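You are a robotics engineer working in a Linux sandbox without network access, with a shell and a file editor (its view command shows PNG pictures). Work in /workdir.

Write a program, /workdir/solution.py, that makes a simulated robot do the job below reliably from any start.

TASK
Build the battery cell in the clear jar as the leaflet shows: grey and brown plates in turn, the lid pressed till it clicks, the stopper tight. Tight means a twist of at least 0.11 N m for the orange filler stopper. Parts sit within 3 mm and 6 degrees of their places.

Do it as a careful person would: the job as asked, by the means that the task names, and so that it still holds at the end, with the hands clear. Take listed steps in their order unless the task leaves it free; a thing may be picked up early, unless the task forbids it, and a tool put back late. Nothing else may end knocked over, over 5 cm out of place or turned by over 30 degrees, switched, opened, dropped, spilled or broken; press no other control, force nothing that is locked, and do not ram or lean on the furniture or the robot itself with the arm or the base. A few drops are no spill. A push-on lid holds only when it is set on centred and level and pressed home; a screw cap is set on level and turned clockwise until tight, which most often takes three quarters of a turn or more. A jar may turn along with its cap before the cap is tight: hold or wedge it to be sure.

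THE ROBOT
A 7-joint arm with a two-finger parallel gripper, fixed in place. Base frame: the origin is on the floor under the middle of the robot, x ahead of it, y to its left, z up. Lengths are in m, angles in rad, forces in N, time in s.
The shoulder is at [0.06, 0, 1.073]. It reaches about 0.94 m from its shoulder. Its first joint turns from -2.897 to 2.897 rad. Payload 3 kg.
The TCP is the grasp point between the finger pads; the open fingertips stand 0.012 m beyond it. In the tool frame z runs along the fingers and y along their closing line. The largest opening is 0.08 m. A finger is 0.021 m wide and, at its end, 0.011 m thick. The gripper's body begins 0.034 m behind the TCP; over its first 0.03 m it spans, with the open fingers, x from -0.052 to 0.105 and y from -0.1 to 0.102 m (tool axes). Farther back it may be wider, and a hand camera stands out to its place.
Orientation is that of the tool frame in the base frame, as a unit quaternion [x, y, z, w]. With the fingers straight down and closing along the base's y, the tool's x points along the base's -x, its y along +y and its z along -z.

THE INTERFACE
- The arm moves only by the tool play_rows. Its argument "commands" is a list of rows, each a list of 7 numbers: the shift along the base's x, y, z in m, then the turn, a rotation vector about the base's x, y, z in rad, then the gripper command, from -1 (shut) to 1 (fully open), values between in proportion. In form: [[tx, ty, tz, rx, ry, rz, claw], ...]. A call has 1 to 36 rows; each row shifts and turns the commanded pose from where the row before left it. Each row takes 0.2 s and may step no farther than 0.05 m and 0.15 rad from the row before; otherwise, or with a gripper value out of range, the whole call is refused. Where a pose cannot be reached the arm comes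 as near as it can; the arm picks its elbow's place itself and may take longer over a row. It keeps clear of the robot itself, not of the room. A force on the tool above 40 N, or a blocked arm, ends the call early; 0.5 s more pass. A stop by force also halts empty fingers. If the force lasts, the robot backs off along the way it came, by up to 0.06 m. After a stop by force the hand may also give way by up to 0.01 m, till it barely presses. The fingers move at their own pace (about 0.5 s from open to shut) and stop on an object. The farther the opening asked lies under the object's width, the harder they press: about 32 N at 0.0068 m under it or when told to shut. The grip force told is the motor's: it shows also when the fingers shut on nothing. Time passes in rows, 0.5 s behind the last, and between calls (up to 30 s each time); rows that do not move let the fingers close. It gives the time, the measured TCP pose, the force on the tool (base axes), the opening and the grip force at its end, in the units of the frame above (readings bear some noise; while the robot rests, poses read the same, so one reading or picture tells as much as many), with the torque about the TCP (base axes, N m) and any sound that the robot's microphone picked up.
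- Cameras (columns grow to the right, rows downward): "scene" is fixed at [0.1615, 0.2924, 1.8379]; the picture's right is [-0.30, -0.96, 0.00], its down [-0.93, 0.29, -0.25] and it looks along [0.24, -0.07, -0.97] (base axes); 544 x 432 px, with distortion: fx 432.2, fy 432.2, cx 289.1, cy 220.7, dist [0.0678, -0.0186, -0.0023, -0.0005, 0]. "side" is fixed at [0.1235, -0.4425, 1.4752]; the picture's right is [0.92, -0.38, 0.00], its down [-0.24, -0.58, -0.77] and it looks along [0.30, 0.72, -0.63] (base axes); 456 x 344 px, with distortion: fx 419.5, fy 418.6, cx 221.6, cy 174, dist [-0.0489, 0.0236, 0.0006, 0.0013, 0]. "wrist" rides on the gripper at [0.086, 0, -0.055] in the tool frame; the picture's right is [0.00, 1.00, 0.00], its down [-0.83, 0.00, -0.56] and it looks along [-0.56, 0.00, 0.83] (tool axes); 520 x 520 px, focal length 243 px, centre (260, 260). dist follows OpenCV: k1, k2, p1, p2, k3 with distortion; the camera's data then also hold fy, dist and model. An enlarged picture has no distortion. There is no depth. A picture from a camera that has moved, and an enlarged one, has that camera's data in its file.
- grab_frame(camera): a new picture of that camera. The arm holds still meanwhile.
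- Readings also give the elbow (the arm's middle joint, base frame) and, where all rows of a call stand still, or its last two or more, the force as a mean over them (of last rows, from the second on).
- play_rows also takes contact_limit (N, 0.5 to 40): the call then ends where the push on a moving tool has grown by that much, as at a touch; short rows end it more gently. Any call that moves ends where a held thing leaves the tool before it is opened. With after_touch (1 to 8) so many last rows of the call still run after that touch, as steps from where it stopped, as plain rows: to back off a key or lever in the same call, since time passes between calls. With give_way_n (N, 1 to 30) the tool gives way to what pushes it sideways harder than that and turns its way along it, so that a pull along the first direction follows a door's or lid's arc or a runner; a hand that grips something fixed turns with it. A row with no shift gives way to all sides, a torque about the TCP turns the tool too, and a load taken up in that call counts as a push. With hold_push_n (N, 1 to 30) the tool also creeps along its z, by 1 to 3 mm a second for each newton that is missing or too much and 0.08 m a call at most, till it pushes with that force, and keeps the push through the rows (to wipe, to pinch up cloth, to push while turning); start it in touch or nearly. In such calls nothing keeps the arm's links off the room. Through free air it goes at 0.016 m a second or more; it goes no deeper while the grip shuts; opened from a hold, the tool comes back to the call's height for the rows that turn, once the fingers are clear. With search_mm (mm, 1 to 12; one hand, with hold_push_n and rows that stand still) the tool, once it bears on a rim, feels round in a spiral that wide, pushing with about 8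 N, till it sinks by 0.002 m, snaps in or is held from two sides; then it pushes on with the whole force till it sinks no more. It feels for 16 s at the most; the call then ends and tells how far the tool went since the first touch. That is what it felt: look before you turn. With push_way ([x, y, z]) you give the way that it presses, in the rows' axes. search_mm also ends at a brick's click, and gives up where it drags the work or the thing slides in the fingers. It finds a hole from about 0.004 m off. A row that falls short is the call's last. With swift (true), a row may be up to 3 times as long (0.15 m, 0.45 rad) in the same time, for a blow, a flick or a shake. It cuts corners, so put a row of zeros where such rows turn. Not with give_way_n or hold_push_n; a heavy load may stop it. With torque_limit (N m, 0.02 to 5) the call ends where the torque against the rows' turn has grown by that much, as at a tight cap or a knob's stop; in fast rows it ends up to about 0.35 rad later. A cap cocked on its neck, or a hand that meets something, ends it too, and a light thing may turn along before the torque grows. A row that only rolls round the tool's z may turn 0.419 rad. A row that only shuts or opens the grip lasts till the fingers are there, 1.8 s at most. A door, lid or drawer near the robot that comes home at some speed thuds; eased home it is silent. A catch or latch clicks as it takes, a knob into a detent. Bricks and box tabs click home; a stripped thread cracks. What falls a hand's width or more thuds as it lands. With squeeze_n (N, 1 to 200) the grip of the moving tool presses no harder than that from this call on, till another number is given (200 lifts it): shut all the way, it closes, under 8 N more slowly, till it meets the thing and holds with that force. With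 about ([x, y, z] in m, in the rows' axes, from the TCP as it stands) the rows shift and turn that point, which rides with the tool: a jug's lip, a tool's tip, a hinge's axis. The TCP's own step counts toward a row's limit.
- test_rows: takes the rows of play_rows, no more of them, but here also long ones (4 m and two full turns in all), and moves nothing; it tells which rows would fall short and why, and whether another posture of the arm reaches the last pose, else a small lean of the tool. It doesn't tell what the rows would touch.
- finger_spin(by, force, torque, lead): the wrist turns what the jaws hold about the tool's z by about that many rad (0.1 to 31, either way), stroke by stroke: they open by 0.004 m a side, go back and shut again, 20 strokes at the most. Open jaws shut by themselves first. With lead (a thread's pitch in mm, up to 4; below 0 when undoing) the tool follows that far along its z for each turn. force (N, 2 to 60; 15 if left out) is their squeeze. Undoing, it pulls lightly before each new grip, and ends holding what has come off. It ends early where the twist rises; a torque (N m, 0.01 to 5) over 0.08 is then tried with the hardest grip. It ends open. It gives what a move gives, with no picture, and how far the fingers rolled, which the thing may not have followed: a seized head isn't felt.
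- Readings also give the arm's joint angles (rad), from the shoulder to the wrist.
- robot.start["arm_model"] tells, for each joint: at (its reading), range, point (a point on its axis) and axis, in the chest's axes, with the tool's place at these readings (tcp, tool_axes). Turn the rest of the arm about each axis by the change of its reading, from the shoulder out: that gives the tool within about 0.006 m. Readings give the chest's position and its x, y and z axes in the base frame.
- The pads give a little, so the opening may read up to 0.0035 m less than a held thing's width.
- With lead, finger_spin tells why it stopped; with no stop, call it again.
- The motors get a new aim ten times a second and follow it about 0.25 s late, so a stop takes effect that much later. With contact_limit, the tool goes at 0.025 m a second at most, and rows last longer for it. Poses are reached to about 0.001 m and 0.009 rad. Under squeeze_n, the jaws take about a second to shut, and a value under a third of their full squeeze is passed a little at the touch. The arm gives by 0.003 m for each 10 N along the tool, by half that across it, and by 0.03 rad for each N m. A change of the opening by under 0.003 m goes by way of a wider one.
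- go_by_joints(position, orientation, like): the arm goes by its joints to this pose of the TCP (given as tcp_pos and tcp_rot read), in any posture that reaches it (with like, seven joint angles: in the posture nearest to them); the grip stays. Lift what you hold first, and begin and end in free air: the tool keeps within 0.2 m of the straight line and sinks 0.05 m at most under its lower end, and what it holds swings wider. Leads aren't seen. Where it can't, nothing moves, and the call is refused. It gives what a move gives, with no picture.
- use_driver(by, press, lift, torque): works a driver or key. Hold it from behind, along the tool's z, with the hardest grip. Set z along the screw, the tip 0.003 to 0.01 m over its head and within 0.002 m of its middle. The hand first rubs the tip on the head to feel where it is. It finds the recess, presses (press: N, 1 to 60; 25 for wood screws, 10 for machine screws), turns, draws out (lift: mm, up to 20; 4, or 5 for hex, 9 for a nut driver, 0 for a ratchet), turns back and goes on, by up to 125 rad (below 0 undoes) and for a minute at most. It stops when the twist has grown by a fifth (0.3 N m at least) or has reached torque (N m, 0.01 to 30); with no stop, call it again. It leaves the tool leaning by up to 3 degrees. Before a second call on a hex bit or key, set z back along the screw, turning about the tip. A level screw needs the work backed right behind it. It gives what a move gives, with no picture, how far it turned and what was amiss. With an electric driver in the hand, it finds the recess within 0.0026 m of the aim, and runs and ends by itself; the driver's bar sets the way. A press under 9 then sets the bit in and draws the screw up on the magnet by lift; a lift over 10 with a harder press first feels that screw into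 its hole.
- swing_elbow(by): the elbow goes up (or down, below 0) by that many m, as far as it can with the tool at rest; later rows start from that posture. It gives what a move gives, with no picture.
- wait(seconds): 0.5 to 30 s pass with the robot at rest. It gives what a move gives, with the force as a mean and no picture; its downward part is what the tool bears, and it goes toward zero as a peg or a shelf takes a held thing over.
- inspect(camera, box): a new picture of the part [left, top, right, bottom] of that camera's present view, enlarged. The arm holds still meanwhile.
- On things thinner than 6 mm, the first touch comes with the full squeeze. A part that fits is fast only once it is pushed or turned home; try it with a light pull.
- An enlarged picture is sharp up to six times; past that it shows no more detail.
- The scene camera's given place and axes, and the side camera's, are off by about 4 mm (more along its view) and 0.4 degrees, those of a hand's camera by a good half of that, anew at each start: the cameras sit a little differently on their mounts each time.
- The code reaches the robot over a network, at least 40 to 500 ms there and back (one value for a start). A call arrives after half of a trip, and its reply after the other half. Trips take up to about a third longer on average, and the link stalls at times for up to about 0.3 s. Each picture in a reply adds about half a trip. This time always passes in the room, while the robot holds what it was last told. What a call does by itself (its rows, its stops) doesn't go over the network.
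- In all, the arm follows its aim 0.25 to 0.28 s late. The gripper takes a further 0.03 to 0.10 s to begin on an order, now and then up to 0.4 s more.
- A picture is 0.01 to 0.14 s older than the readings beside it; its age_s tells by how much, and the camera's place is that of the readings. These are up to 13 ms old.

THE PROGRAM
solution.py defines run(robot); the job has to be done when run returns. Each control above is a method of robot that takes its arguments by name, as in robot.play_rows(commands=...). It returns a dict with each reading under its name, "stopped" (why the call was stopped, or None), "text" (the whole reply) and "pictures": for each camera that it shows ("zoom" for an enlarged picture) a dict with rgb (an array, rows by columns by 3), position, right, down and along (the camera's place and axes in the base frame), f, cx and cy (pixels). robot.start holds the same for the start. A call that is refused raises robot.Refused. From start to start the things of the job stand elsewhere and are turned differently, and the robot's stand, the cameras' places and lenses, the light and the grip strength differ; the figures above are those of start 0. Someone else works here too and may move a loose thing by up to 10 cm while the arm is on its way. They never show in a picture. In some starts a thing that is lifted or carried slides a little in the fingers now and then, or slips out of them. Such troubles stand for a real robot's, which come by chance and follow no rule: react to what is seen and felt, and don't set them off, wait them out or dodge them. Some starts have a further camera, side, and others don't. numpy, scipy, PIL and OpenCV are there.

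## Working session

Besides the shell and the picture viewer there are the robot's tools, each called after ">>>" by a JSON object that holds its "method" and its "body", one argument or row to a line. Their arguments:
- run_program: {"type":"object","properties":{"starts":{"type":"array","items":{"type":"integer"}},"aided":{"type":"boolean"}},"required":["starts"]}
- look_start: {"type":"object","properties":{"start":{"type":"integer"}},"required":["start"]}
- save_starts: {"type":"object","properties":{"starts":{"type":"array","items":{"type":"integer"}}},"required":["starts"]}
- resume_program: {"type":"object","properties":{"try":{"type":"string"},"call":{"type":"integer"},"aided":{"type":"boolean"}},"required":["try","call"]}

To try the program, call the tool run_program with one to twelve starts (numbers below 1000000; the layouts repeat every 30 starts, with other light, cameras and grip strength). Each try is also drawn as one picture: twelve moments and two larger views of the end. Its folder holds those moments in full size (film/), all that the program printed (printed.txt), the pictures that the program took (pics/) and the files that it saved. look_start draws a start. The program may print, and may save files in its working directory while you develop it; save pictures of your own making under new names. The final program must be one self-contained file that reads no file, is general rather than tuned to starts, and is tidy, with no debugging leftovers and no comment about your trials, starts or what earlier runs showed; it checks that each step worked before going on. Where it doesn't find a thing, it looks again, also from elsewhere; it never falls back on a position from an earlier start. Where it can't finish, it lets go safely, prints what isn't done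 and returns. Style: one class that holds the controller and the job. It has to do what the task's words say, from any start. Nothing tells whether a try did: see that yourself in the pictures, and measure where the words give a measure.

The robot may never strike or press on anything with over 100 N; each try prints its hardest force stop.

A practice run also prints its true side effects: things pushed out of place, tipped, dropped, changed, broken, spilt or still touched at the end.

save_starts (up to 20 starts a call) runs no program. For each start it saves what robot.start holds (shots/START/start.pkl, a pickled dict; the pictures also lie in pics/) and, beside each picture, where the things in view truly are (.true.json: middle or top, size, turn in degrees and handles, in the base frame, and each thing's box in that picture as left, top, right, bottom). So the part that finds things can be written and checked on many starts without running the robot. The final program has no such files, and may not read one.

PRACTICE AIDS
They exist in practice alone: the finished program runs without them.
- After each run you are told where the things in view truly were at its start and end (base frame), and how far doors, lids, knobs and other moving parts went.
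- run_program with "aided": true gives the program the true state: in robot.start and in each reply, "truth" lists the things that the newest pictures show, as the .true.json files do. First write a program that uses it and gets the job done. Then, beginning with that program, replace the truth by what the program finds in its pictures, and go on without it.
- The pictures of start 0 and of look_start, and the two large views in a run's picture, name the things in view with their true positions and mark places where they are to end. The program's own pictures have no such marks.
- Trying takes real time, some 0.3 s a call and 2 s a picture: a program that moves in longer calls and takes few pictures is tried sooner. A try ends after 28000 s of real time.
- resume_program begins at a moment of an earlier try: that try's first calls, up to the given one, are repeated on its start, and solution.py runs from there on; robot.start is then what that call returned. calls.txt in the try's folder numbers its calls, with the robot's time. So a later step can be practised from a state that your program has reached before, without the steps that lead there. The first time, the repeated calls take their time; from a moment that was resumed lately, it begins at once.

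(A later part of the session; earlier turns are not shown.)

```bash
cd /workdir; ./sm 029 100 20; for s in 90 93; do echo == $s; tail -4 runs/029_start$s/log.txt | cut -c1-200; cat runs/029_start$s/printed.txt | tail; tail -2 runs/029_start$s/calls.txt; done; free -m; nproc; df -h /workdir | tail -1
```

```text
== 029_start78
the grey plate 2 did not stay where it was put.;[78|416] STOPPED stopped in row 8: the held thing left the tool; the commanded pose is now the measu;the lid slipped out of the fingers.;[91|486] HEARD snap;[100|578] STOPPED it has come off its thread and is still held;[100|578] spin it has come off its thread and is still held 10.123 [ 1.5  0.5 -0.3  1.9  0.2  0.8  2;[101|581] height 0.0479;[101|614] spin rose 2.286 [ 1.2  0.5  0.   1.9 -0.   0.8 -0.3];[102|616] height 0.0473;The cell is built.;real 768 cpu 64;
== 029_start79
[76|478] HEARD snap;[85|581] STOPPED it has come off its thread and is still held;[85|581] spin it has come off its thread and is still held 4.189 [ 2.1  0.4 -0.9  2.2  0.5  0.8  2.1;[86|584] height 0.0515;[86|639] STOPPED it has come off its thread and is still held;[86|639] spin it has come off its thread and is still held 7.924 [ 1.4  0.3 -0.2  2.2  0.1  0.7 -0.5;[87|642] height 0.047;[87|667] spin rose 0.035 [ 1.3  0.3 -0.1  2.2  0.1  0.7 -1.4];[88|671] height 0.0477;The cell is built.;real 836 cpu 80;
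== 029_start90
[74|426] HEARD snap;
== 029_start91
[76|471] HEARD snap;[85|558] STOPPED it has come off its thread and is still held;[85|558] spin it has come off its thread and is still held 5.76 [ 1.   0.3  0.2  2.2 -0.1  0.7  0.9];[86|561] height 0.0508;[86|580] STOPPED it has come off its thread and is still held;[86|580] spin it has come off its thread and is still held 3.316 [ 1.1  0.3  0.   2.2 -0.   0.7  1.8;[87|583] height 0.0498;[87|626] spin rose 3.491 [ 0.7  0.3  0.5  2.2 -0.2  0.7 -0.9];[88|629] height 0.0471;The cell is built.;real 777 cpu 63;
== 029_start92
[74|420] HEARD snap;[83|489] STOPPED it has come off its thread and is still held;[83|489] spin it has come off its thread and is still held 0.698 [-0.1 -0.1  0.4  2.6  0.1  0.6 -1.1;[84|492] height 0.0529;[84|511] STOPPED it has come off its thread and is still held;[84|511] spin it has come off its thread and is still held 3.491 [-0.1 -0.1  0.5  2.6  0.1  0.6  1.7;[85|514] height 0.0508;[85|559] STOPPED it has come off its thread and is still held;[85|559] HEARD pop;[85|559] spin it has come off its thread and is still held 6.632 [ 0.3 -0.   0.1  2.6  0.   0.6 -1.4;[86|561] height 0.0492;[86|575] HEARD snap;[87|604] spin rose 1.484 [ 0.2 -0.   0.1  2.6  0.   0.6 -0. ];[88|607] height 0.047;The cell is built.;real 765 cpu 53;
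== 029_start93

== 029_start94
[80|412] HEARD snap;[89|520] spin rose 11.711 [ 0.2  0.2  0.3  2.3 -0.1  0.6  0.5];[90|522] height 0.0476;The cell is built.;real 718 cpu 65;
== 029_start95
[48|256] STOPPED stopped in row 5: the held thing left the tool; the commanded pose is now the measu;the grey plate 2 slipped out of the fingers.;the brown plate 4 slipped out of the fingers.;[91|486] HEARD snap;[100|597] spin rose 11.886 [ 0.2  0.   0.2  2.6 -0.   0.6  0.5];[101|599] height 0.0472;The cell is built.;real 784 cpu 60;
== 029_start96
[73|441] HEARD snap;[82|530] STOPPED it has come off its thread and is still held;[82|530] spin it has come off its thread and is still held 4.416 [ 0.9  0.3  0.3  2.1 -0.1  0.7 -0.3;[83|533] height 0.0511;[83|584] spin rose 8.133 [ 0.8  0.3  0.4  2.1 -0.2  0.7 -0.4];[84|587] height 0.0475;The cell is built.;real 754 cpu 55;
== 029_start97
[75|382] HEARD snap;the stopper is not where it was.;[94|512] STOPPED it has come off its thread and is still held;[94|512] spin it has come off its thread and is still held 0.541 [ 0.9  0.6  0.5  1.7 -0.3  0.9 -0.8;[95|514] height 0.0526;[95|530] STOPPED it has come off its thread and is still held;[95|530] spin it has come off its thread and is still held 1.536 [ 1.2  0.5  0.1  1.8 -0.1  0.9  0. ;[96|532] height 0.0518;[96|550] STOPPED it has come off its thread and is still held;[96|550] spin it has come off its thread and is still held 1.536 [ 1.2  0.5  0.1  1.8 -0.1  0.9  0. ;[97|552] height 0.0513;[97|599] spin rose 8.657 [ 1.1  0.6  0.3  1.8 -0.2  0.9  0.2];[98|602] height 0.0475;The cell is built.;real 777 cpu 85;
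== 029_start98
[77|419] HEARD snap;[86|485] STOPPED it has come off its thread and is still held;[86|485] spin it has come off its thread and is still held 0.192 [ 0.4  0.1  0.6  2.4 -0.1  0.6 -1.3;[87|487] height 0.0532;[87|547] spin rose 11.711 [ 0.6  0.1  0.5  2.4 -0.1  0.6  0.4];[88|549] height 0.0475;The cell is built.;real 734 cpu 54;
== 029_start99
[73|407] HEARD snap;[82|484] STOPPED it has come off its thread and is still held;[82|484] HEARD pop;[82|484] spin it has come off its thread and is still held 6.981 [ 1.7  0.4 -0.6  2.   0.4  0.8  2.1;[83|487] height 0.0508;[83|506] HEARD snap;[84|544] spin rose 5.411 [ 1.2  0.4 -0.1  2.   0.   0.7 -0.4];[85|547] height 0.0475;The cell is built.;real 720 cpu 54;
== 90
[78|442]   cand stopper [610.8 172.6 753.4] 0.71 0.24 0.81 True
[78|442]   cand stopper [610.8 172.6 753.5] 0.71 0.24 0.83 True
[78|442]   cand stopper [610.9 172.6 753.3] 0.74 0.24 0.82 True
[78|442] find stopper False [] 0
229 441.6 s play_rows
230 441.8 s inspect
== 93
[14|59] find short strap False [66.2] [527.4 482.3 757.5]
[14|59]   cand long strap [ 61.2 804.6 757.2] 0.54 0.69 0.77 True
[14|59]   cand long strap [ 61.2 804.6 757.1] 0.56 0.69 0.76 True
[14|59] find long strap False [64.9 63.3] [ 61.2 804.6 757.1]
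30 87.3 s play_rows
31 87.5 s inspect
               total        used        free      shared  buff/cache   available
Mem:            3987         343        3587          13         279        3644
Swap:              0           0           0
2
/dev/vda        252G  7.0G   75G   9% /
```

```bash
cd /workdir; ls; wc -l src/*.py final.py; free -m
```

```text
__pycache__
build.py
cell.py
dev.py
devrun.py
dims.py
drops.py
ed.py
fall.py
fallback_027.py
final.py
lg
meas.py
off.py
pics
reg.py
runs
sheet.py
shots
sm
solution.py
src
start0
sv.py
truths.py
   175 src/a_geo.py
   159 src/b_models.py
   220 src/c_init.py
   244 src/d_see.py
   311 src/e_find.py
   434 src/f_job.py
  1524 final.py
  3067 total
               total        used        free      shared  buff/cache   available
Mem:            3987         327        3670          13         211        3659
Swap:              0           0           0
```

```bash
cd /workdir; cat src/d_see.py
```

```text
    # ------------------------------------------------------------------ seeing

    def view_of(self, picture):
        given = np.eye(4)
        given[:3] = np.column_stack([picture[key] for key in ("right", "down", "along", "position")])
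        return SimpleNamespace(given=given, f=picture["f"], centre=np.array([picture["cx"], picture["cy"]]),
                               rgb=cv2.GaussianBlur(picture["rgb"].astype(np.float32), (0, 0), 0.7),
                               hand=self.hand_things(self.tool, self.width), chance=None)

    def project(self, view, points):
        """Pixels and depths of points."""
        local = place(np.linalg.inv(view.given @ self.mount_error).astype(points.dtype), points)
        depth = np.maximum(local[..., 2], 1e-3)
        return local[..., :2] * (view.f / depth[..., None]) + view.centre.astype(points.dtype), depth

    def rays(self, view, pixels):
        """The camera's place, and the rays through pixels, each of depth 1."""
        camera = view.given @ self.mount_error
        return camera[:3, 3], np.column_stack([(pixels - view.centre) / view.f, np.ones(len(pixels))]) @ camera[:3, :3].T

    def trace(self, view, pixels, things, through_glass=False):
        """What the models put at these pixels: depth, colour, normal and the number of the thing."""
        eye, rays = self.rays(view, pixels)
        nearness = np.maximum(rays[:, 2] / (self.table - 2 * MM - eye[2]), 1e-3)
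        colour, normal, owner = np.full(len(rays), TABLE), np.tile(Z, (len(rays), 1)), np.full(len(rays), -1)
        ways = unit(rays)
        for number, thing in enumerate(things + view.hand):
            turn, shape = thing.pose[:3, :3], thing.shape
            towards = turn @ shape.middle + thing.pose[:3, 3] - eye
            near = np.flatnonzero(towards @ towards - (ways @ towards) ** 2 < shape.radius ** 2)
            if len(near):
                found, face = cast(shape, (eye - thing.pose[:3, 3]) @ turn, rays[near] @ turn, through_glass)
                wins = found > nearness[near]
                near, face = near[wins], face[wins]
                nearness[near], colour[near], owner[near] = found[wins], shape.colours[face], number
                normal[near] = shape.planes[face, :3] @ turn.T
        return 1 / nearness, colour, normal, owner

    def chances(self, rgb):
        """For each pixel and colour of the palette, how well they agree, from 0 to 1."""
        logs = np.log(rgb + 4) - self.table_shade
        tint = np.stack([logs[..., 0] - logs[..., 1], logs[..., 2] - logs[..., 1], logs.mean(-1)], -1)
        trust = np.minimum(np.exp((tint[..., 2:] + 0.5) * [1.1, 1.1, 0]), 1)
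        misfit = np.stack([(((tint - mean) * scale * trust) ** 2).sum(-1) for mean, scale in PALETTE], -1)
        agreement = (1 + misfit / 6) ** -4
        agreement[..., LEAD] = np.maximum(agreement[..., LEAD], 0.7 * agreement[..., BLACK])  # lead looks black in shade
        return (agreement / np.maximum(agreement.max(-1, keepdims=True), 0.008)).astype(np.float32)

    def edge_clues(self, thing, view, reach):
        """The thing's visible edge points, each with the picture's best edges within `reach` of it."""
        things = [thing] + [other for other in self.placed() if other is not thing]
        camera = view.given @ self.mount_error
        points = place(thing.pose, thing.shape.edges[:, 0])
        along, left, right = np.moveaxis(thing.shape.edges[:, 1:] @ thing.pose[:3, :3].T, 1, 0)
        sight = unit(points - camera[:3, 3])
        faces_left, faces_right = (left * sight).sum(1) < 0, (right * sight).sum(1) < 0
        sheet = np.cross(sight, along)
        pixels, depth = self.project(view, points)
        keep = (faces_left != faces_right) | (faces_left & ((left * right).sum(1) < 0.8))
        keep &= (np.linalg.norm(sheet, axis=1) > 0.25) & (depth > 0.03)
        keep &= np.all((pixels > 5) & (pixels < np.array(view.rgb.shape[1::-1]) - 6), axis=1)
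        points, pixels, depth, sheet = points[keep], pixels[keep], depth[keep], sheet[keep]
        across = unit(sheet @ camera[:3, :2])
        traced = self.trace(view, np.vstack([pixels, pixels - 2.5 * across, pixels + 2.5 * across]), things, True)
        far, colour, normal, owner = (np.stack(np.split(values, 3)) for values in traced)
        keep = (far[0] > depth - 1.2 * MM) & np.any(owner[1:] == 0, axis=0) & np.all(owner < len(things), axis=0)
        keep &= (colour[1] != colour[2]) | ((normal[1] * normal[2]).sum(1) < 0.8)
        if keep.sum() < 6:
            return None
        points, pixels, across, colour, owner = points[keep], pixels[keep], across[keep], colour[1:, keep], owner[1:, keep]
        size = depth[keep] / view.f
        steps = np.arange(-int(reach / size.min()) - 6, int(reach / size.min()) + 7)
        line = pixels[:, None] + steps[:, None] * across[:, None]
        sideways = across[:, None, ::-1] * [1, -1]
        profile = np.mean([cv2.remap(view.rgb, (line + k * sideways).astype(np.float32), None, cv2.INTER_LINEAR,
                                     borderMode=cv2.BORDER_REPLICATE) for k in (-1.5, 0, 1.5)], axis=0)
        slope = np.linalg.norm(profile[:, 4:-2] - profile[:, 2:-4], axis=-1)
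        contrast = (slope / (0.05 * profile[:, 3:-3].mean(-1) + 2.5)) ** 2
        strength = contrast / (contrast + 1)
        chance = np.pad(self.chances(profile), ((0, 0), (0, 0), (0, 1)))
        rows = np.arange(len(points))
        for side, beside in enumerate((chance[:, :-6], chance[:, 6:])):
            mine, other = beside[rows, :, colour[side]], beside[rows, :, colour[1 - side]]
            mine[colour[side] == ANY] = 1
            expected = (owner[side] == 0) | (colour[0] == colour[1])
            strength *= 0.2 + 0.8 * np.where(expected[:, None], mine, 1 - other * (1 - mine))
        before, peak, after = slope[:, :-2], slope[:, 1:-1], slope[:, 2:]
        strength = strength[:, 1:-1] * ((peak > before) & (peak >= after))
        offset = steps[4:-4] + 0.5 * (after - before) / np.maximum(2 * peak - before - after, 1e-6)
        best = np.argsort(-strength, axis=1)[:, :4]
        way = np.column_stack([across, -((pixels - view.centre) * across).sum(1) / view.f]) @ camera[:3, :3].T
        return SimpleNamespace(points=points, way=way, offsets=offset[rows[:, None], best] * size[:, None],
                               strengths=strength[rows[:, None], best], blur=np.maximum(0.8 * size, 0.25 * MM),
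                               weight=np.full(len(points), min(1.0, 60 / len(points))), camera=camera)

    def fit(self, thing, views, doubt, reach, axes=np.eye(3), calibrate=False):
        """Moves a thing's pose onto the edges in the views. `doubt` tells how far off it may be
        (shift and turn, along `axes`). With `calibrate` the camera's mount is fitted as well.
        Returns the share of its visible edges that the pictures bear out."""
        basis = np.kron(np.eye(2), axes) * doubt
        known = np.zeros(12 if calibrate else 6)
        reaches = [max(reach / 2.2 ** k, 1.2 * MM) for k in range(int(np.log(max(reach / MM, 1)) / 0.79) + 2)]
        for reach in reaches:
            clues = [clue for clue in (self.edge_clues(thing, view, reach) for view in views) if clue]
            if not clues:
                return 0.0
            middle = place(thing.pose, thing.shape.middle[None])
            slopes = []
            for clue in clues:
                slope = [np.hstack([clue.way, np.cross(clue.points - middle, clue.way)]) @ basis]
                if calibrate:
                    lever = np.cross(clue.points - clue.camera[:3, 3], clue.way)
                    slope.append(-np.hstack([clue.way @ clue.camera[:3, :3], lever @ clue.camera[:3, :3]]) * MOUNT_SPREAD)
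                slopes.append(np.hstack(slope))
            offsets, strengths, blur, weight = (np.concatenate([getattr(clue, key) for clue in clues])
                                                for key in ("offsets", "strengths", "blur", "weight"))
            step, support = self.best_step(np.vstack(slopes), offsets, strengths, blur, weight, known, reach)
            known += step
            thing.pose = nudged(thing.pose, basis @ step[:6], thing.shape.middle)
            if calibrate:
                self.mount_error = self.mount_error @ pose(*np.split(step[6:] * MOUNT_SPREAD, 2))
        return support

    def best_step(self, slopes, offsets, strengths, blur, weight, known, reach):
        """The step, in units of its spread, that brings most edge points onto edges of the picture."""
        def agreement(steps, tolerance):
            miss = (offsets - (steps @ slopes.T)[..., None]) / np.maximum(blur, tolerance)[:, None]
            return strengths * np.exp(-0.5 * np.minimum(miss ** 2, 40))

        step = np.zeros(len(known))
        stiffness = slopes.T @ (slopes * weight[:, None])
        scatter = np.linalg.cholesky(np.linalg.inv(stiffness / weight.sum() * len(step) / reach ** 2 * 3 + np.eye(len(step))))
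        for scale in (1, 0.5, 0.25) if reach > 1.5 * MM else ():
            tries = step + np.vstack([0 * step, self.random.normal(size=(250, len(step))) @ scatter.T * scale])
            merit = agreement(tries, reach * scale / 4).max(-1) @ weight - 0.25 * ((known + tries) ** 2).sum(1)
            step = tries[merit.argmax()]
        for tolerance in np.geomspace(reach / 5, reach / 10, 6):
            share = agreement(step, 1.5 * np.maximum(blur, tolerance))
            share *= (weight / np.maximum(blur, tolerance) ** 2 / (share.sum(1) + 0.15))[:, None]
            step = np.linalg.solve(slopes.T @ (slopes * share.sum(1)[:, None]) + np.eye(len(step)),
                                   slopes.T @ (share * offsets).sum(1) - known)
        return step, agreement(step, 2 * blur).max(1) @ weight / weight.sum()

    def evidence(self, view, known):
        """Maps of how much better each colour explains the picture than the known things do, and of their depth."""
        stride = 1 if view.f < 400 else 3
        if view.chance is None:
            view.chance = self.chances(view.rgb[::stride, ::stride])
        rows, columns = np.indices(view.chance.shape[:2])
        pixels = np.column_stack([columns.ravel(), rows.ravel()]) * float(stride)
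        depth, colour, _, owner = (values.reshape(*rows.shape, -1)[..., 0] for values in self.trace(view, pixels, known))
        glassy = colour == GLASS
        depth[glassy], colour[glassy] = self.trace(view, pixels[glassy.ravel()], known, True)[:2]
        expected = np.take_along_axis(view.chance, np.minimum(colour, ORANGE)[..., None], -1)
        expected[glassy] = np.maximum(expected[glassy], view.chance[glassy, CREAM, None])  # glass looks milky
        gain = np.maximum(view.chance - np.maximum(expected, 0.3), -0.45)
        printed = [number for number, thing in enumerate(known) if thing.kind == "leaflet"]
        gain[(colour == ANY) & ~glassy | np.isin(owner, printed)] = 0
        bare = cv2.morphologyEx(np.uint8(view.chance[..., TABLE] > 0.8), cv2.MORPH_OPEN, np.ones((7, 7)))
        table = np.zeros_like(bare)
        if bare.any():
            cv2.fillConvexPoly(table, cv2.convexHull(cv2.findNonZero(bare)), 1)
        beyond = ((table == 0) & (owner < 0))[..., None] & (np.arange(len(PALETTE)) != CREAM)
        gain[beyond] = np.minimum(gain[beyond], 0)
        return SimpleNamespace(view=view, stride=stride, gain=np.pad(gain, ((1, 1), (1, 1), (0, 0))),
                               depth=np.pad(depth, 1), pixels=pixels, counts=np.pad((gain != 0).any(-1), 1))

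    def colour_score(self, shape, poses, maps, every=1, by_pixels=False):
        """For each pose: the evidence that the shape gathers there, and the most it could."""
        spots, colours = shape.spots[::every], shape.spot_colours[::every]
        gathered, most = np.zeros((2, len(poses)))
        for chunk in np.array_split(np.arange(len(poses)), len(poses) // 2000 + 1):
            points = place(poses[chunk].astype(np.float32), spots)
            for seen in maps:
                sight = np.einsum("nij,ni->nj", poses[chunk, :3, :3], seen.view.given[:3, 3] - poses[chunk, :3, 3])
                area = shape.spot_areas[:, ::every][((sight - shape.middle) @ SIGHTS.T).argmax(1)]
                pixels, depth = self.project(seen.view, points)
                column, row = (np.clip(pixels[..., k] / seen.stride + 1.5, 0, seen.depth.shape[1 - k] - 1).astype(int)
                               for k in (0, 1))
                area = area / (depth ** 2 if by_pixels else 1) * (depth < seen.depth[row, column] + 0.012)
                gathered[chunk] += (area * seen.gain[row, column, colours]).sum(1)
                most[chunk] += (area * seen.counts[row, column]).sum(1) * 0.7
        return gathered, most + 1e-9

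    def guesses(self, shape, maps, rests, count):
        """Poses that put some spot of the shape on a pixel of its colour. Without `rests`, in any posture."""
        poses = np.tile(np.eye(4), (count, 1, 1))
        if rests is None:
            poses[:, :3, :3] = Rotation.random(count, random_state=self.random).as_matrix()
        else:
            yaw = Rotation.from_rotvec(self.random.uniform(-np.pi, np.pi, (count, 1)) * Z)
            poses[:, :3, :3] = (yaw * Rotation.from_rotvec(self.random.choice(np.array(rests, float), count))).as_matrix()
        poses[:, 2, 3] = self.table - place(poses, shape.corners)[..., 2].min(1)
        if rests is None:
            poses[:, 2, 3] += self.random.choice([0, 0, 0, 0.01, 0.026, 0.026, 0.026, 0.05, 0.09, 0.11, 0.135], count)
        spot = self.random.integers(len(shape.spots), size=count)
        points = place(poses, shape.spots[spot, None])[:, 0]
        source = self.random.integers(len(maps), size=count)
        for (number, seen), colour in product(enumerate(maps), np.unique(shape.spot_colours)):
            which = np.flatnonzero((source == number) & (shape.spot_colours[spot] == colour))
            weights = np.maximum(cv2.blur(seen.gain[1:-1, 1:-1, colour], (5, 5)), 0).astype(float).ravel() ** 2 + 1e-12
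            eye, rays = self.rays(seen.view, seen.pixels[self.random.choice(len(weights), len(which), p=weights / weights.sum())])
            reach = (points[which, 2] - eye[2]) / np.minimum(rays[:, 2], -0.05)
            poses[which, :2, 3] = (eye + rays * reach[:, None] - points[which])[:, :2]
        return poses

    def supported(self, shape, poses):
        """For each pose, whether the shape is low enough to rest on the table or on a thing beside it."""
        frames, halves = self.obstacles([thing for thing in self.placed() if thing.kind == "leaflet"])
        corners = place(poses, shape.corners)
        tops = frames[:, 2, 3] + (np.abs(frames[:, 2, :3]) * halves).sum(1)
        beside = cdist(corners[..., :2].mean(1), frames[:, :2, 3]) < shape.radius + halves.max(1)
        return corners[..., 2].min(1) < np.where(beside, tops, self.table).max(1) + 5 * MM

    def hunt(self, shape, maps, rests, near=None):
        """The likeliest few poses of a shape by colour, if given within (point, radius) `near`."""
        poses = self.guesses(shape, maps, rests, 12000 if rests else 80000)
        poses = poses[self.supported(shape, poses)]
        if near is not None:
            poses = poses[np.linalg.norm(place(poses, shape.middle[None])[:, 0, :2] - near[0][:2], axis=1) < near[1]]
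        if len(poses) == 0:
            return []
        scores = self.colour_score(shape, poses, maps, 4, not rests)[0]
        freedom = np.array([1, 1, 0, 0, 0, 1]) if rests else np.ones(6)
        for keep, scale in zip((240, 240, 160, 120, 80, 60, 50, 50, 40, 40), np.geomspace(0.25, 0.025, 10)):
            poses = poses[fittest(place(poses, shape.middle[None])[:, 0], scores, shape.radius * 0.7, keep)]
            steps = self.random.normal(size=(len(poses), 14 if rests else 30, 6)) * freedom * scale
            steps *= self.random.uniform(0.3, 1.2, steps.shape[:2] + (1,)) * np.repeat([shape.radius * 0.7, 1], 3)
            steps[:, 0] = 0
            steps[:, 1] = [0, 0, 0, 0, 0, np.pi]
            tries = nudged(np.repeat(poses, steps.shape[1], 0), steps.reshape(-1, 6), shape.middle)
            tries[:, 2, 3] += np.maximum(self.table - place(tries, shape.corners)[..., 2].min(1), 0)
            merit = self.colour_score(shape, tries, maps, 2 if keep > 100 else 1, not rests)[0]
            merit = (merit * self.supported(shape, tries)).reshape(steps.shape[:2])
            poses, scores = tries[merit.argmax(1) + np.arange(len(poses)) * steps.shape[1]], merit.max(1)
        corners, best = place(poses, shape.corners), []
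        for k in np.argsort(-scores):
            nearby = np.linalg.norm((corners - corners[k]).mean(1), axis=1) < shape.radius
            if (scores[k] > max(0.75 * scores[nearby].max(), 0.3 * scores.max(), 0)
                    and all(np.abs(corners[k] - corners[other]).max() > shape.radius / 4 for other in best)):
                best.append(k)
        best = np.array(best, int)
        return list(poses[best[fittest(corners[best].mean(1), scores[best], shape.radius, 6 if rests else 8)]])
```

```bash
cd /workdir; cat src/e_find.py
```

```text
    # ------------------------------------------------------------------ finding things

    def look(self, thing=None, margin=0.015):
        """A picture from the wrist camera, enlarged round a thing if one is given."""
        if thing is not None:
            self.wrist.given = self.tool @ self.mount
            pixels, depth = self.project(self.wrist, place(thing.pose, thing.shape.corners))
            size = self.wrist.rgb.shape[0]
            half = min(max(np.ptp(pixels, axis=0).max() / 2 + margin * self.wrist.f / depth.mean(), 44), size / 2)
            centre = np.clip((pixels.min(0) + pixels.max(0)) / 2, half, size - half)
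            box = [int(edge) for edge in (*(centre - half), *(centre + half))]
            view = self.view_of(self.robot.inspect(camera="wrist", box=box)["pictures"]["zoom"])
        else:
            view = self.view_of(self.robot.grab_frame(camera="wrist")["pictures"]["wrist"])
        self.tool = view.given @ np.linalg.inv(self.mount)
        return view

    def bearing(self, point):
        return np.arctan2(*(point - self.shoulder)[1::-1])

    def face(self, point, distance, heading, lean=0.0):
        """Takes the camera to look at a point, as nearly as it can from this distance, heading and lean."""
        changes = np.array(list(product(range(-90, 91, 15), range(-45, 16, 15), (0, 0.03, 0.07, 0.12))))
        changes = changes[np.argsort((changes / [40, 20, 0.04]) ** 2 @ np.ones(3))]
        tools = np.array([pose(turn=Z * (heading + turn * DEG)) @ pose(turn=Y * (lean + tip * DEG)) @ DOWN for turn, tip, _ in changes])
        cameras = tools @ self.mount
        tools[:, :3, 3] = point - cameras[:, :3, 3] - cameras[:, :3, 2] * (distance + changes[:, 2:])
        for some in np.array_split(tools, 8):
            joints, reachable = self.inverse(some)
            for tool in some[reachable & (self.gaps(some, joints) > 0.03)][:3]:
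                if self.route(tool, 0.025):
                    return self.travel(tool, 0.01)
        raise RuntimeError("there is no place to look from")

    def learn_table_shade(self, view):
        """Colours are judged against the table's: it is the bluest large surface in sight."""
        logs = np.log(view.rgb[:330].reshape(-1, 3) + 4)
        blueness = logs[:, 2] - logs[:, 1]
        blue = blueness > np.quantile(blueness, 0.9) - 0.025
        self.table_shade = np.median(logs[blue], axis=0)

    def work_bearing(self):
        """The direction in which the wooden fixtures stand, from the scene camera."""
        view = self.view_of(self.robot.start["pictures"]["scene"])
        self.learn_table_shade(view)
        view.hand = []
        seen = self.evidence(view, [])
        wood = cv2.erode(seen.gain[1:-1, 1:-1, WOOD], np.ones((2, 2))).ravel() > 0.5
        if wood.sum() < 20:
            return self.work
        eye, rays = self.rays(view, seen.pixels[wood])
        return self.bearing(np.mean(eye + rays * (self.table - eye[2]) / rays[:, 2:], axis=0))

    def overview(self, turns, radius=0.42):
        """Wide pictures of the table from high up, at these bearings from the middle of the work."""
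        views = []
        for bearing in self.work + np.array(turns):
            above = self.shoulder + [radius * np.cos(bearing), radius * np.sin(bearing), 0.07]
            self.travel(pose(above, Z * bearing) @ DOWN, 0.01)
            views.append(self.look())
        return views

    def samples(self, thing, view):
        """Pixels strewn over a thing, the colours that the models put there, and whether nothing hides the thing there."""
        pixels = self.project(view, place(thing.pose, thing.shape.spots))[0].round()
        pixels = pixels[np.all((pixels >= 0) & (pixels < view.rgb.shape[1::-1]), axis=1)]
        _, colour, _, owner = self.trace(view, pixels, [thing] + [other for other in self.placed() if other is not thing])
        return pixels.astype(int), colour, owner == 0

    def plausible(self, thing, views):
        """Whether a fair part of the thing shows in some view, and it is neither in the table,
        nor in another part's place, nor behind the leaflet."""
        if place(thing.pose, thing.shape.corners)[:, 2].min() < self.table - 6 * MM:
            return False
        for other in self.placed():
            x, y, _ = place(np.linalg.inv(other.pose), self.middle(thing)[None])[0]
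            if other.kind == "leaflet" and other is not thing and y > 0 and abs(x) < other.shape.corners[:, 0].max() + 0.03:
                return False
            if other.kind in GRIPS and other is not thing and np.linalg.norm(self.middle(other) - self.middle(thing)) < 6 * MM:
                return False
        return max(self.samples(thing, view)[2].sum() for view in views) > 0.25 * len(thing.shape.spots)

    def judge(self, thing, views):
        """The share of the thing's pixels that have the colour they should have; 0 if red and blue are swapped."""
        agreement, marks = [[0]], [[0]]
        for view in views:
            pixels, colour, shown = self.samples(thing, view)
            (column, row), colour = pixels[shown & (colour < ANY)].T, colour[shown & (colour < ANY)]
            chance = self.chances(view.rgb[row, column])
            chance[:, CREAM] = np.maximum(chance[:, CREAM], 0.7 * chance[:, BROWN])  # cream looks brown in shade
            agreement.append(chance[np.arange(len(row)), colour])
            marks += [(chance[:, own] - chance[:, other])[colour == own] for own, other in ((RED, BLUE), (BLUE, RED))]
        return np.concatenate(agreement).mean() * (np.concatenate(marks).mean() > -0.1)

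    def find(self, thing, views, rests, near=None, hints=()):
        """Gives the thing the pose that suits the views best, of those hunted and those hinted at.
        Returns its merit, 0 if none will do."""
        thing.pose = None
        maps = [self.evidence(view, self.placed()) for view in views]
        found, slack = [], max(thing.shape.radius / 12, 5 * MM)
        for thing.pose in [*hints, *self.hunt(thing.shape, maps, rests, near)]:
            support = self.fit(thing, views, spread(slack / MM, 0.5, 0.01, 5) if rests else spread(5, 5, 8, 8), 1.2 * slack)
            (gathered,), (most,) = self.colour_score(thing.shape, thing.pose[None], maps, by_pixels=not rests)
            share = self.judge(thing, views)
            self.log("  cand", thing.name, self.middle(thing) * 1000, round(gathered / most, 2), round(support, 2), round(share, 2), self.plausible(thing, views))
            gathered = max(gathered, most * (support * share - 0.25))  # clear edges make up for doubtful colours
            if gathered > 0.15 * most and support > 0.38 and share > 0.3 and self.plausible(thing, views):
                found.append(SimpleNamespace(pose=thing.pose, middle=self.middle(thing), gathered=gathered,
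                                             merit=(gathered / most + 2 * support) / 3))
        for entry in found:
            nearby = [other.gathered for other in found if np.linalg.norm(other.middle - entry.middle) < thing.shape.radius]
            entry.merit *= (entry.gathered / max(nearby)) ** 0.35 * (entry.gathered / max(other.gathered for other in found)) ** 0.15
        best = max(found, key=lambda entry: entry.merit, default=SimpleNamespace(pose=None, merit=0))
        self.log("find", thing.name, rests is None, np.sort([e.merit * 100 for e in found])[::-1], best.merit and best.middle * 1000)
        thing.pose = best.pose
        return best.merit

    def must_find(self, thing, views):
        """Finds a fixture, if need be with further pictures from elsewhere."""
        for turns, radius in (((), 0), ((-0.3, 0.3), 0.55), ((-1, 1), 0.42)):
            views += self.overview(turns, radius)
            if self.find(thing, views, RESTS[thing.kind]):
                return
        raise RuntimeError(f"the {thing.name} is not to be seen")

    def survey(self):
        """Finds everything on the table, and measures the jar and the camera's mount closely."""
        self.things = {}
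        self.work = self.work_bearing()
        views = self.overview((-0.5, 0, 0.5))
        self.table_views = views + self.overview((0.4, 0, -0.4), 0.62)
        self.learn_table_shade(views[1])
        self.find(self.add("leaflet", "leaflet"), self.table_views, RESTS["leaflet"])
        racks = [self.add(kind, kind) for kind in ("brown rack", "grey rack")]
        for rack in racks:
            rack.shape = self.loaded_shape(rack, self.slots(rack))
            self.must_find(rack, views)
        self.must_find(self.add("base", "base"), views)
        self.measure_jar()
        for rack in racks:
            self.stock(rack)
        for kind in ("lid", "stopper", "rest", "short strap", "long strap"):
            self.find(self.add(kind, kind), self.table_views, RESTS[kind])
        stopper = self.things["stopper"]
        if stopper.pose is None:
            self.search(stopper, [])
        elif np.linalg.norm(self.middle(stopper) - self.middle(self.things["jar"])) < 0.14:
            self.study(stopper)
        return True

    def measure_jar(self):
        base = self.things["base"]
        jar = self.add("jar", "jar", base.pose @ pose(12 * MM * Z))
        target = self.middle(jar) + 0.02 * Z
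        sides = [jar.pose @ pose(turn=Z * quarter * np.pi / 2) for quarter in range(4)]
        facing = max((np.arctan2(side[1, 1], side[0, 1]) for side in sides), key=lambda a: np.cos(a - self.bearing(target)))
        views = []
        for stations in (((-70, 0), (0, -25), (0, 25), (70, 0)), ((130, 0), (180, 0))):
            for turn, lean in stations:
                self.face(target, 0.17, facing + turn * DEG, lean * DEG)
                views.append(self.look(jar))
            gathered, most = self.colour_score(jar.shape, np.array(sides), [self.evidence(view, []) for view in views])
            jar.pose = sides[gathered.argmax()]
            self.log("labels", gathered / most)
            if (gathered / most)[gathered.argmax()] > 0.1:
                break
        base.pose = jar.pose @ pose(-12 * MM * Z)
        self.fit(base, views, spread(5, 3, 0.01, 2), 10 * MM, calibrate=True)
        jar.pose = base.pose @ pose(12 * MM * Z)
        support = self.fit(jar, views, spread(1.5, 2, 0.02, 1), 2.5 * MM, calibrate=True)
        self.log("jar", support, difference(np.eye(4), self.mount_error) / spread(1, 1, 1, 1))
        if support < 0.4:
            raise RuntimeError("the jar can't be measured")
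        self.jar_home = jar.pose
        base.pose = jar.pose @ pose(-12 * MM * Z)
        for thing in self.placed():
            if thing is not jar and thing is not base:
                thing.pose = shifted(thing.pose, Z * (base.pose[2, 3] - self.table))
        self.table = base.pose[2, 3]
        self.work = self.bearing(target)

    def slots(self, rack):
        """The poses of plates in a rack, in its frame."""
        count = round(np.ptp(SHAPES[rack.kind].corners[:, 1]) / 0.04)
        return [pose([0, 0.04 * (k - (count - 1) / 2), 0.006]) for k in range(count)]

    def loaded_shape(self, rack, plates):
        """A rack together with plates at these poses in it."""
        solids = SHAPES[rack.kind.replace("rack", "plate")].solids
        return make_shape(*SHAPES[rack.kind].solids,
                          *[(colour, place(at, corners * MM) / MM) for at in plates for colour, corners in solids])

    def stock(self, rack):
        """Looks closely at a rack and enters its plates."""
        middle = self.middle(rack)
        heading = min((np.arctan2(*(rack.pose[1::-1, 1] * side)) for side in (1, -1)), key=lambda a: -np.cos(a - self.bearing(middle)))
        self.face(middle, 0.28, heading)
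        close = [self.look(rack)]
        flips = np.array([rack.pose, rack.pose @ pose(turn=Z * np.pi)])
        supports = []
        for k in (0, 1):
            rack.pose = flips[k]
            supports.append(self.fit(rack, close, spread(5, 0.5, 0.05, 2), 8 * MM) + self.judge(rack, close))
            flips[k] = rack.pose
        self.log("stock", rack.name, supports)
        rack.pose, rack.shape = flips[np.argmax(supports)], SHAPES[rack.kind]
        kind = rack.kind.replace("rack", "plate")
        for number, slot in enumerate(self.slots(rack), 1):
            plate = self.add(f"{kind} {number}", kind, rack.pose @ slot)
            plate.rack, plate.slot = rack, slot

    def confirm(self, thing, doubt, reach, earlier=()):
        """Takes a picture of a thing where it should be and refines its pose, also by `earlier` views.
        Returns the view, or None if the thing isn't there."""
        before, view = thing.pose, self.look(thing)
        support = self.fit(thing, [view], doubt, reach)
        share = self.judge(thing, [view])
        self.log("confirm", thing.name, round(support, 2), round(share, 2), difference(before, thing.pose) / spread(1, 1, 1, 1))
        if support < 0.35 or share < 0.4:
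            thing.pose = before
            return None
        if earlier:
            self.fit(thing, [view, *earlier], doubt, 2 * MM)
        self.refit(self.things["jar"], view)
        return view

    def refit(self, thing, view):
        """Follows a thing that may have shifted a little, as the jar does in its base."""
        last = thing.pose
        if thing.kind == "jar":
            thing.pose = self.jar_home
        clues = self.edge_clues(thing, view, 2 * MM)
        if not clues or len(clues.points) < 60 or self.fit(thing, [view], spread(0.6, 0.05, 0.01, 0.5), 2 * MM) < 0.45:
            thing.pose = last

    def views_round(self, point, distance, thing=None):
        """Pictures of a place from three sides."""
        views = []
        for turn in (-55, 0, 55):
            self.face(point, distance, self.bearing(point) + turn * DEG)
            views.append(self.look(thing, 0.04))
        return views

    def vacant(self, thing, slots, room):
        """Those of the slots that have no other plate within `room`."""
        taken = np.array([place(other.pose, CENTRE_OF_PLATE)[0] for other in self.placed() if "plate" in other.kind and other is not thing] + [-Z])
        return [slot for slot in slots if np.linalg.norm(taken - place(self.where(slot), CENTRE_OF_PLATE), axis=1).min() > room]

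    def free_slots(self, thing):
        """The berths that a plate's rack has free."""
        if "plate" not in thing.kind:
            return []
        rack = self.things[thing.kind.replace("plate", "rack")]
        return self.vacant(thing, [berth for slot in self.slots(rack) for berth in berths(rack.name, slot[:3, 3] / MM, 0, 20, 2)], 0.02)

    def recognise(self, plate, views):
        """Whether a plate stands in a slot. Little of its colour shows there, so this goes by its edges."""
        found = []
        for slot in self.free_slots(plate) + self.vacant(plate, JAR_SLOTS, 4 * MM):
            plate.pose = self.where(slot)
            found.append((self.fit(plate, views, spread(0.8, 0.5, 1, 0.8), 2.5 * MM) * self.judge(plate, views), plate.pose))
        clarity, plate.pose = max(found, key=lambda entry: entry[0])
        self.log("recognise", plate.name, np.sort([f[0] * 100 for f in found])[:-4:-1], self.middle(plate) * 1000)
        return clarity > 0.52

    def locate(self, thing, views, near, hints=()):
        """Finds a thing however it lies; the postures in which it can rest on the table are favoured."""
        if "plate" in thing.kind and self.recognise(thing, views):
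            return True
        found = [(self.find(thing, views, None, near, hints), thing.pose)]
        found += [(self.find(thing, views, [rest], near) * 1.04, thing.pose) for rest in RESTS[thing.kind]]
        thing.pose = max(found, key=lambda entry: entry[0])[1]
        return thing.pose is not None

    def study(self, thing):
        """Looks at a thing closely to tell how it lies."""
        middle = self.middle(thing)
        return self.locate(thing, self.views_round(middle, 0.22, thing), (middle, 0.06), [thing.pose])

    def follow_rack(self, rack):
        """Finds a rack anew with the plates that stand in it. True if it has been moved."""
        plates, before = [thing for thing in self.things.values() if thing.rack is rack], rack.pose
        views = self.views_round(self.middle(rack), 0.38)
        for plate in plates:
            plate.pose = None
        rack.shape = self.loaded_shape(rack, [plate.slot for plate in plates])
        if not self.find(rack, views, RESTS[rack.kind], (before[:3, 3], 0.15), [before]):
            rack.pose = before
        if rack.pose[:3, 0] @ before[:3, 0] < 0:
            rack.pose = rack.pose @ pose(turn=Z * np.pi)
        rack.shape = SHAPES[rack.kind]
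        for plate in plates:
            plate.pose = rack.pose @ plate.slot
        return np.abs(place(rack.pose, rack.shape.corners) - place(before, rack.shape.corners)).max() > 4 * MM

    def search(self, thing, seats):
        """Finds a thing that is not where it was: first round its last place, then all over the table."""
        self.set_opening(max(self.opening, 0.03))
        if thing.rack and self.follow_rack(thing.rack):
            return
        thing.rack = thing.pose = None
        if thing.last is not None:
            hints = [at for at in map(self.where, seats[:2]) if np.linalg.norm((at[:3, 3] - thing.last)[:2]) < 0.06]
            views = self.views_round(np.r_[thing.last[:2], self.table + 0.04], 0.33)
            if self.locate(thing, views, (thing.last, 0.2), hints) and self.study(thing):
                return
        for turns, radius in (((-0.6, 0, 0.6), 0.42), ((0.45, 0, -0.45), 0.62), ((-1.1, 1.1), 0.5)):
            if self.locate(thing, self.overview(turns, radius), None) and self.study(thing):
                return
        raise RuntimeError(f"the {thing.name} is not to be seen")
```

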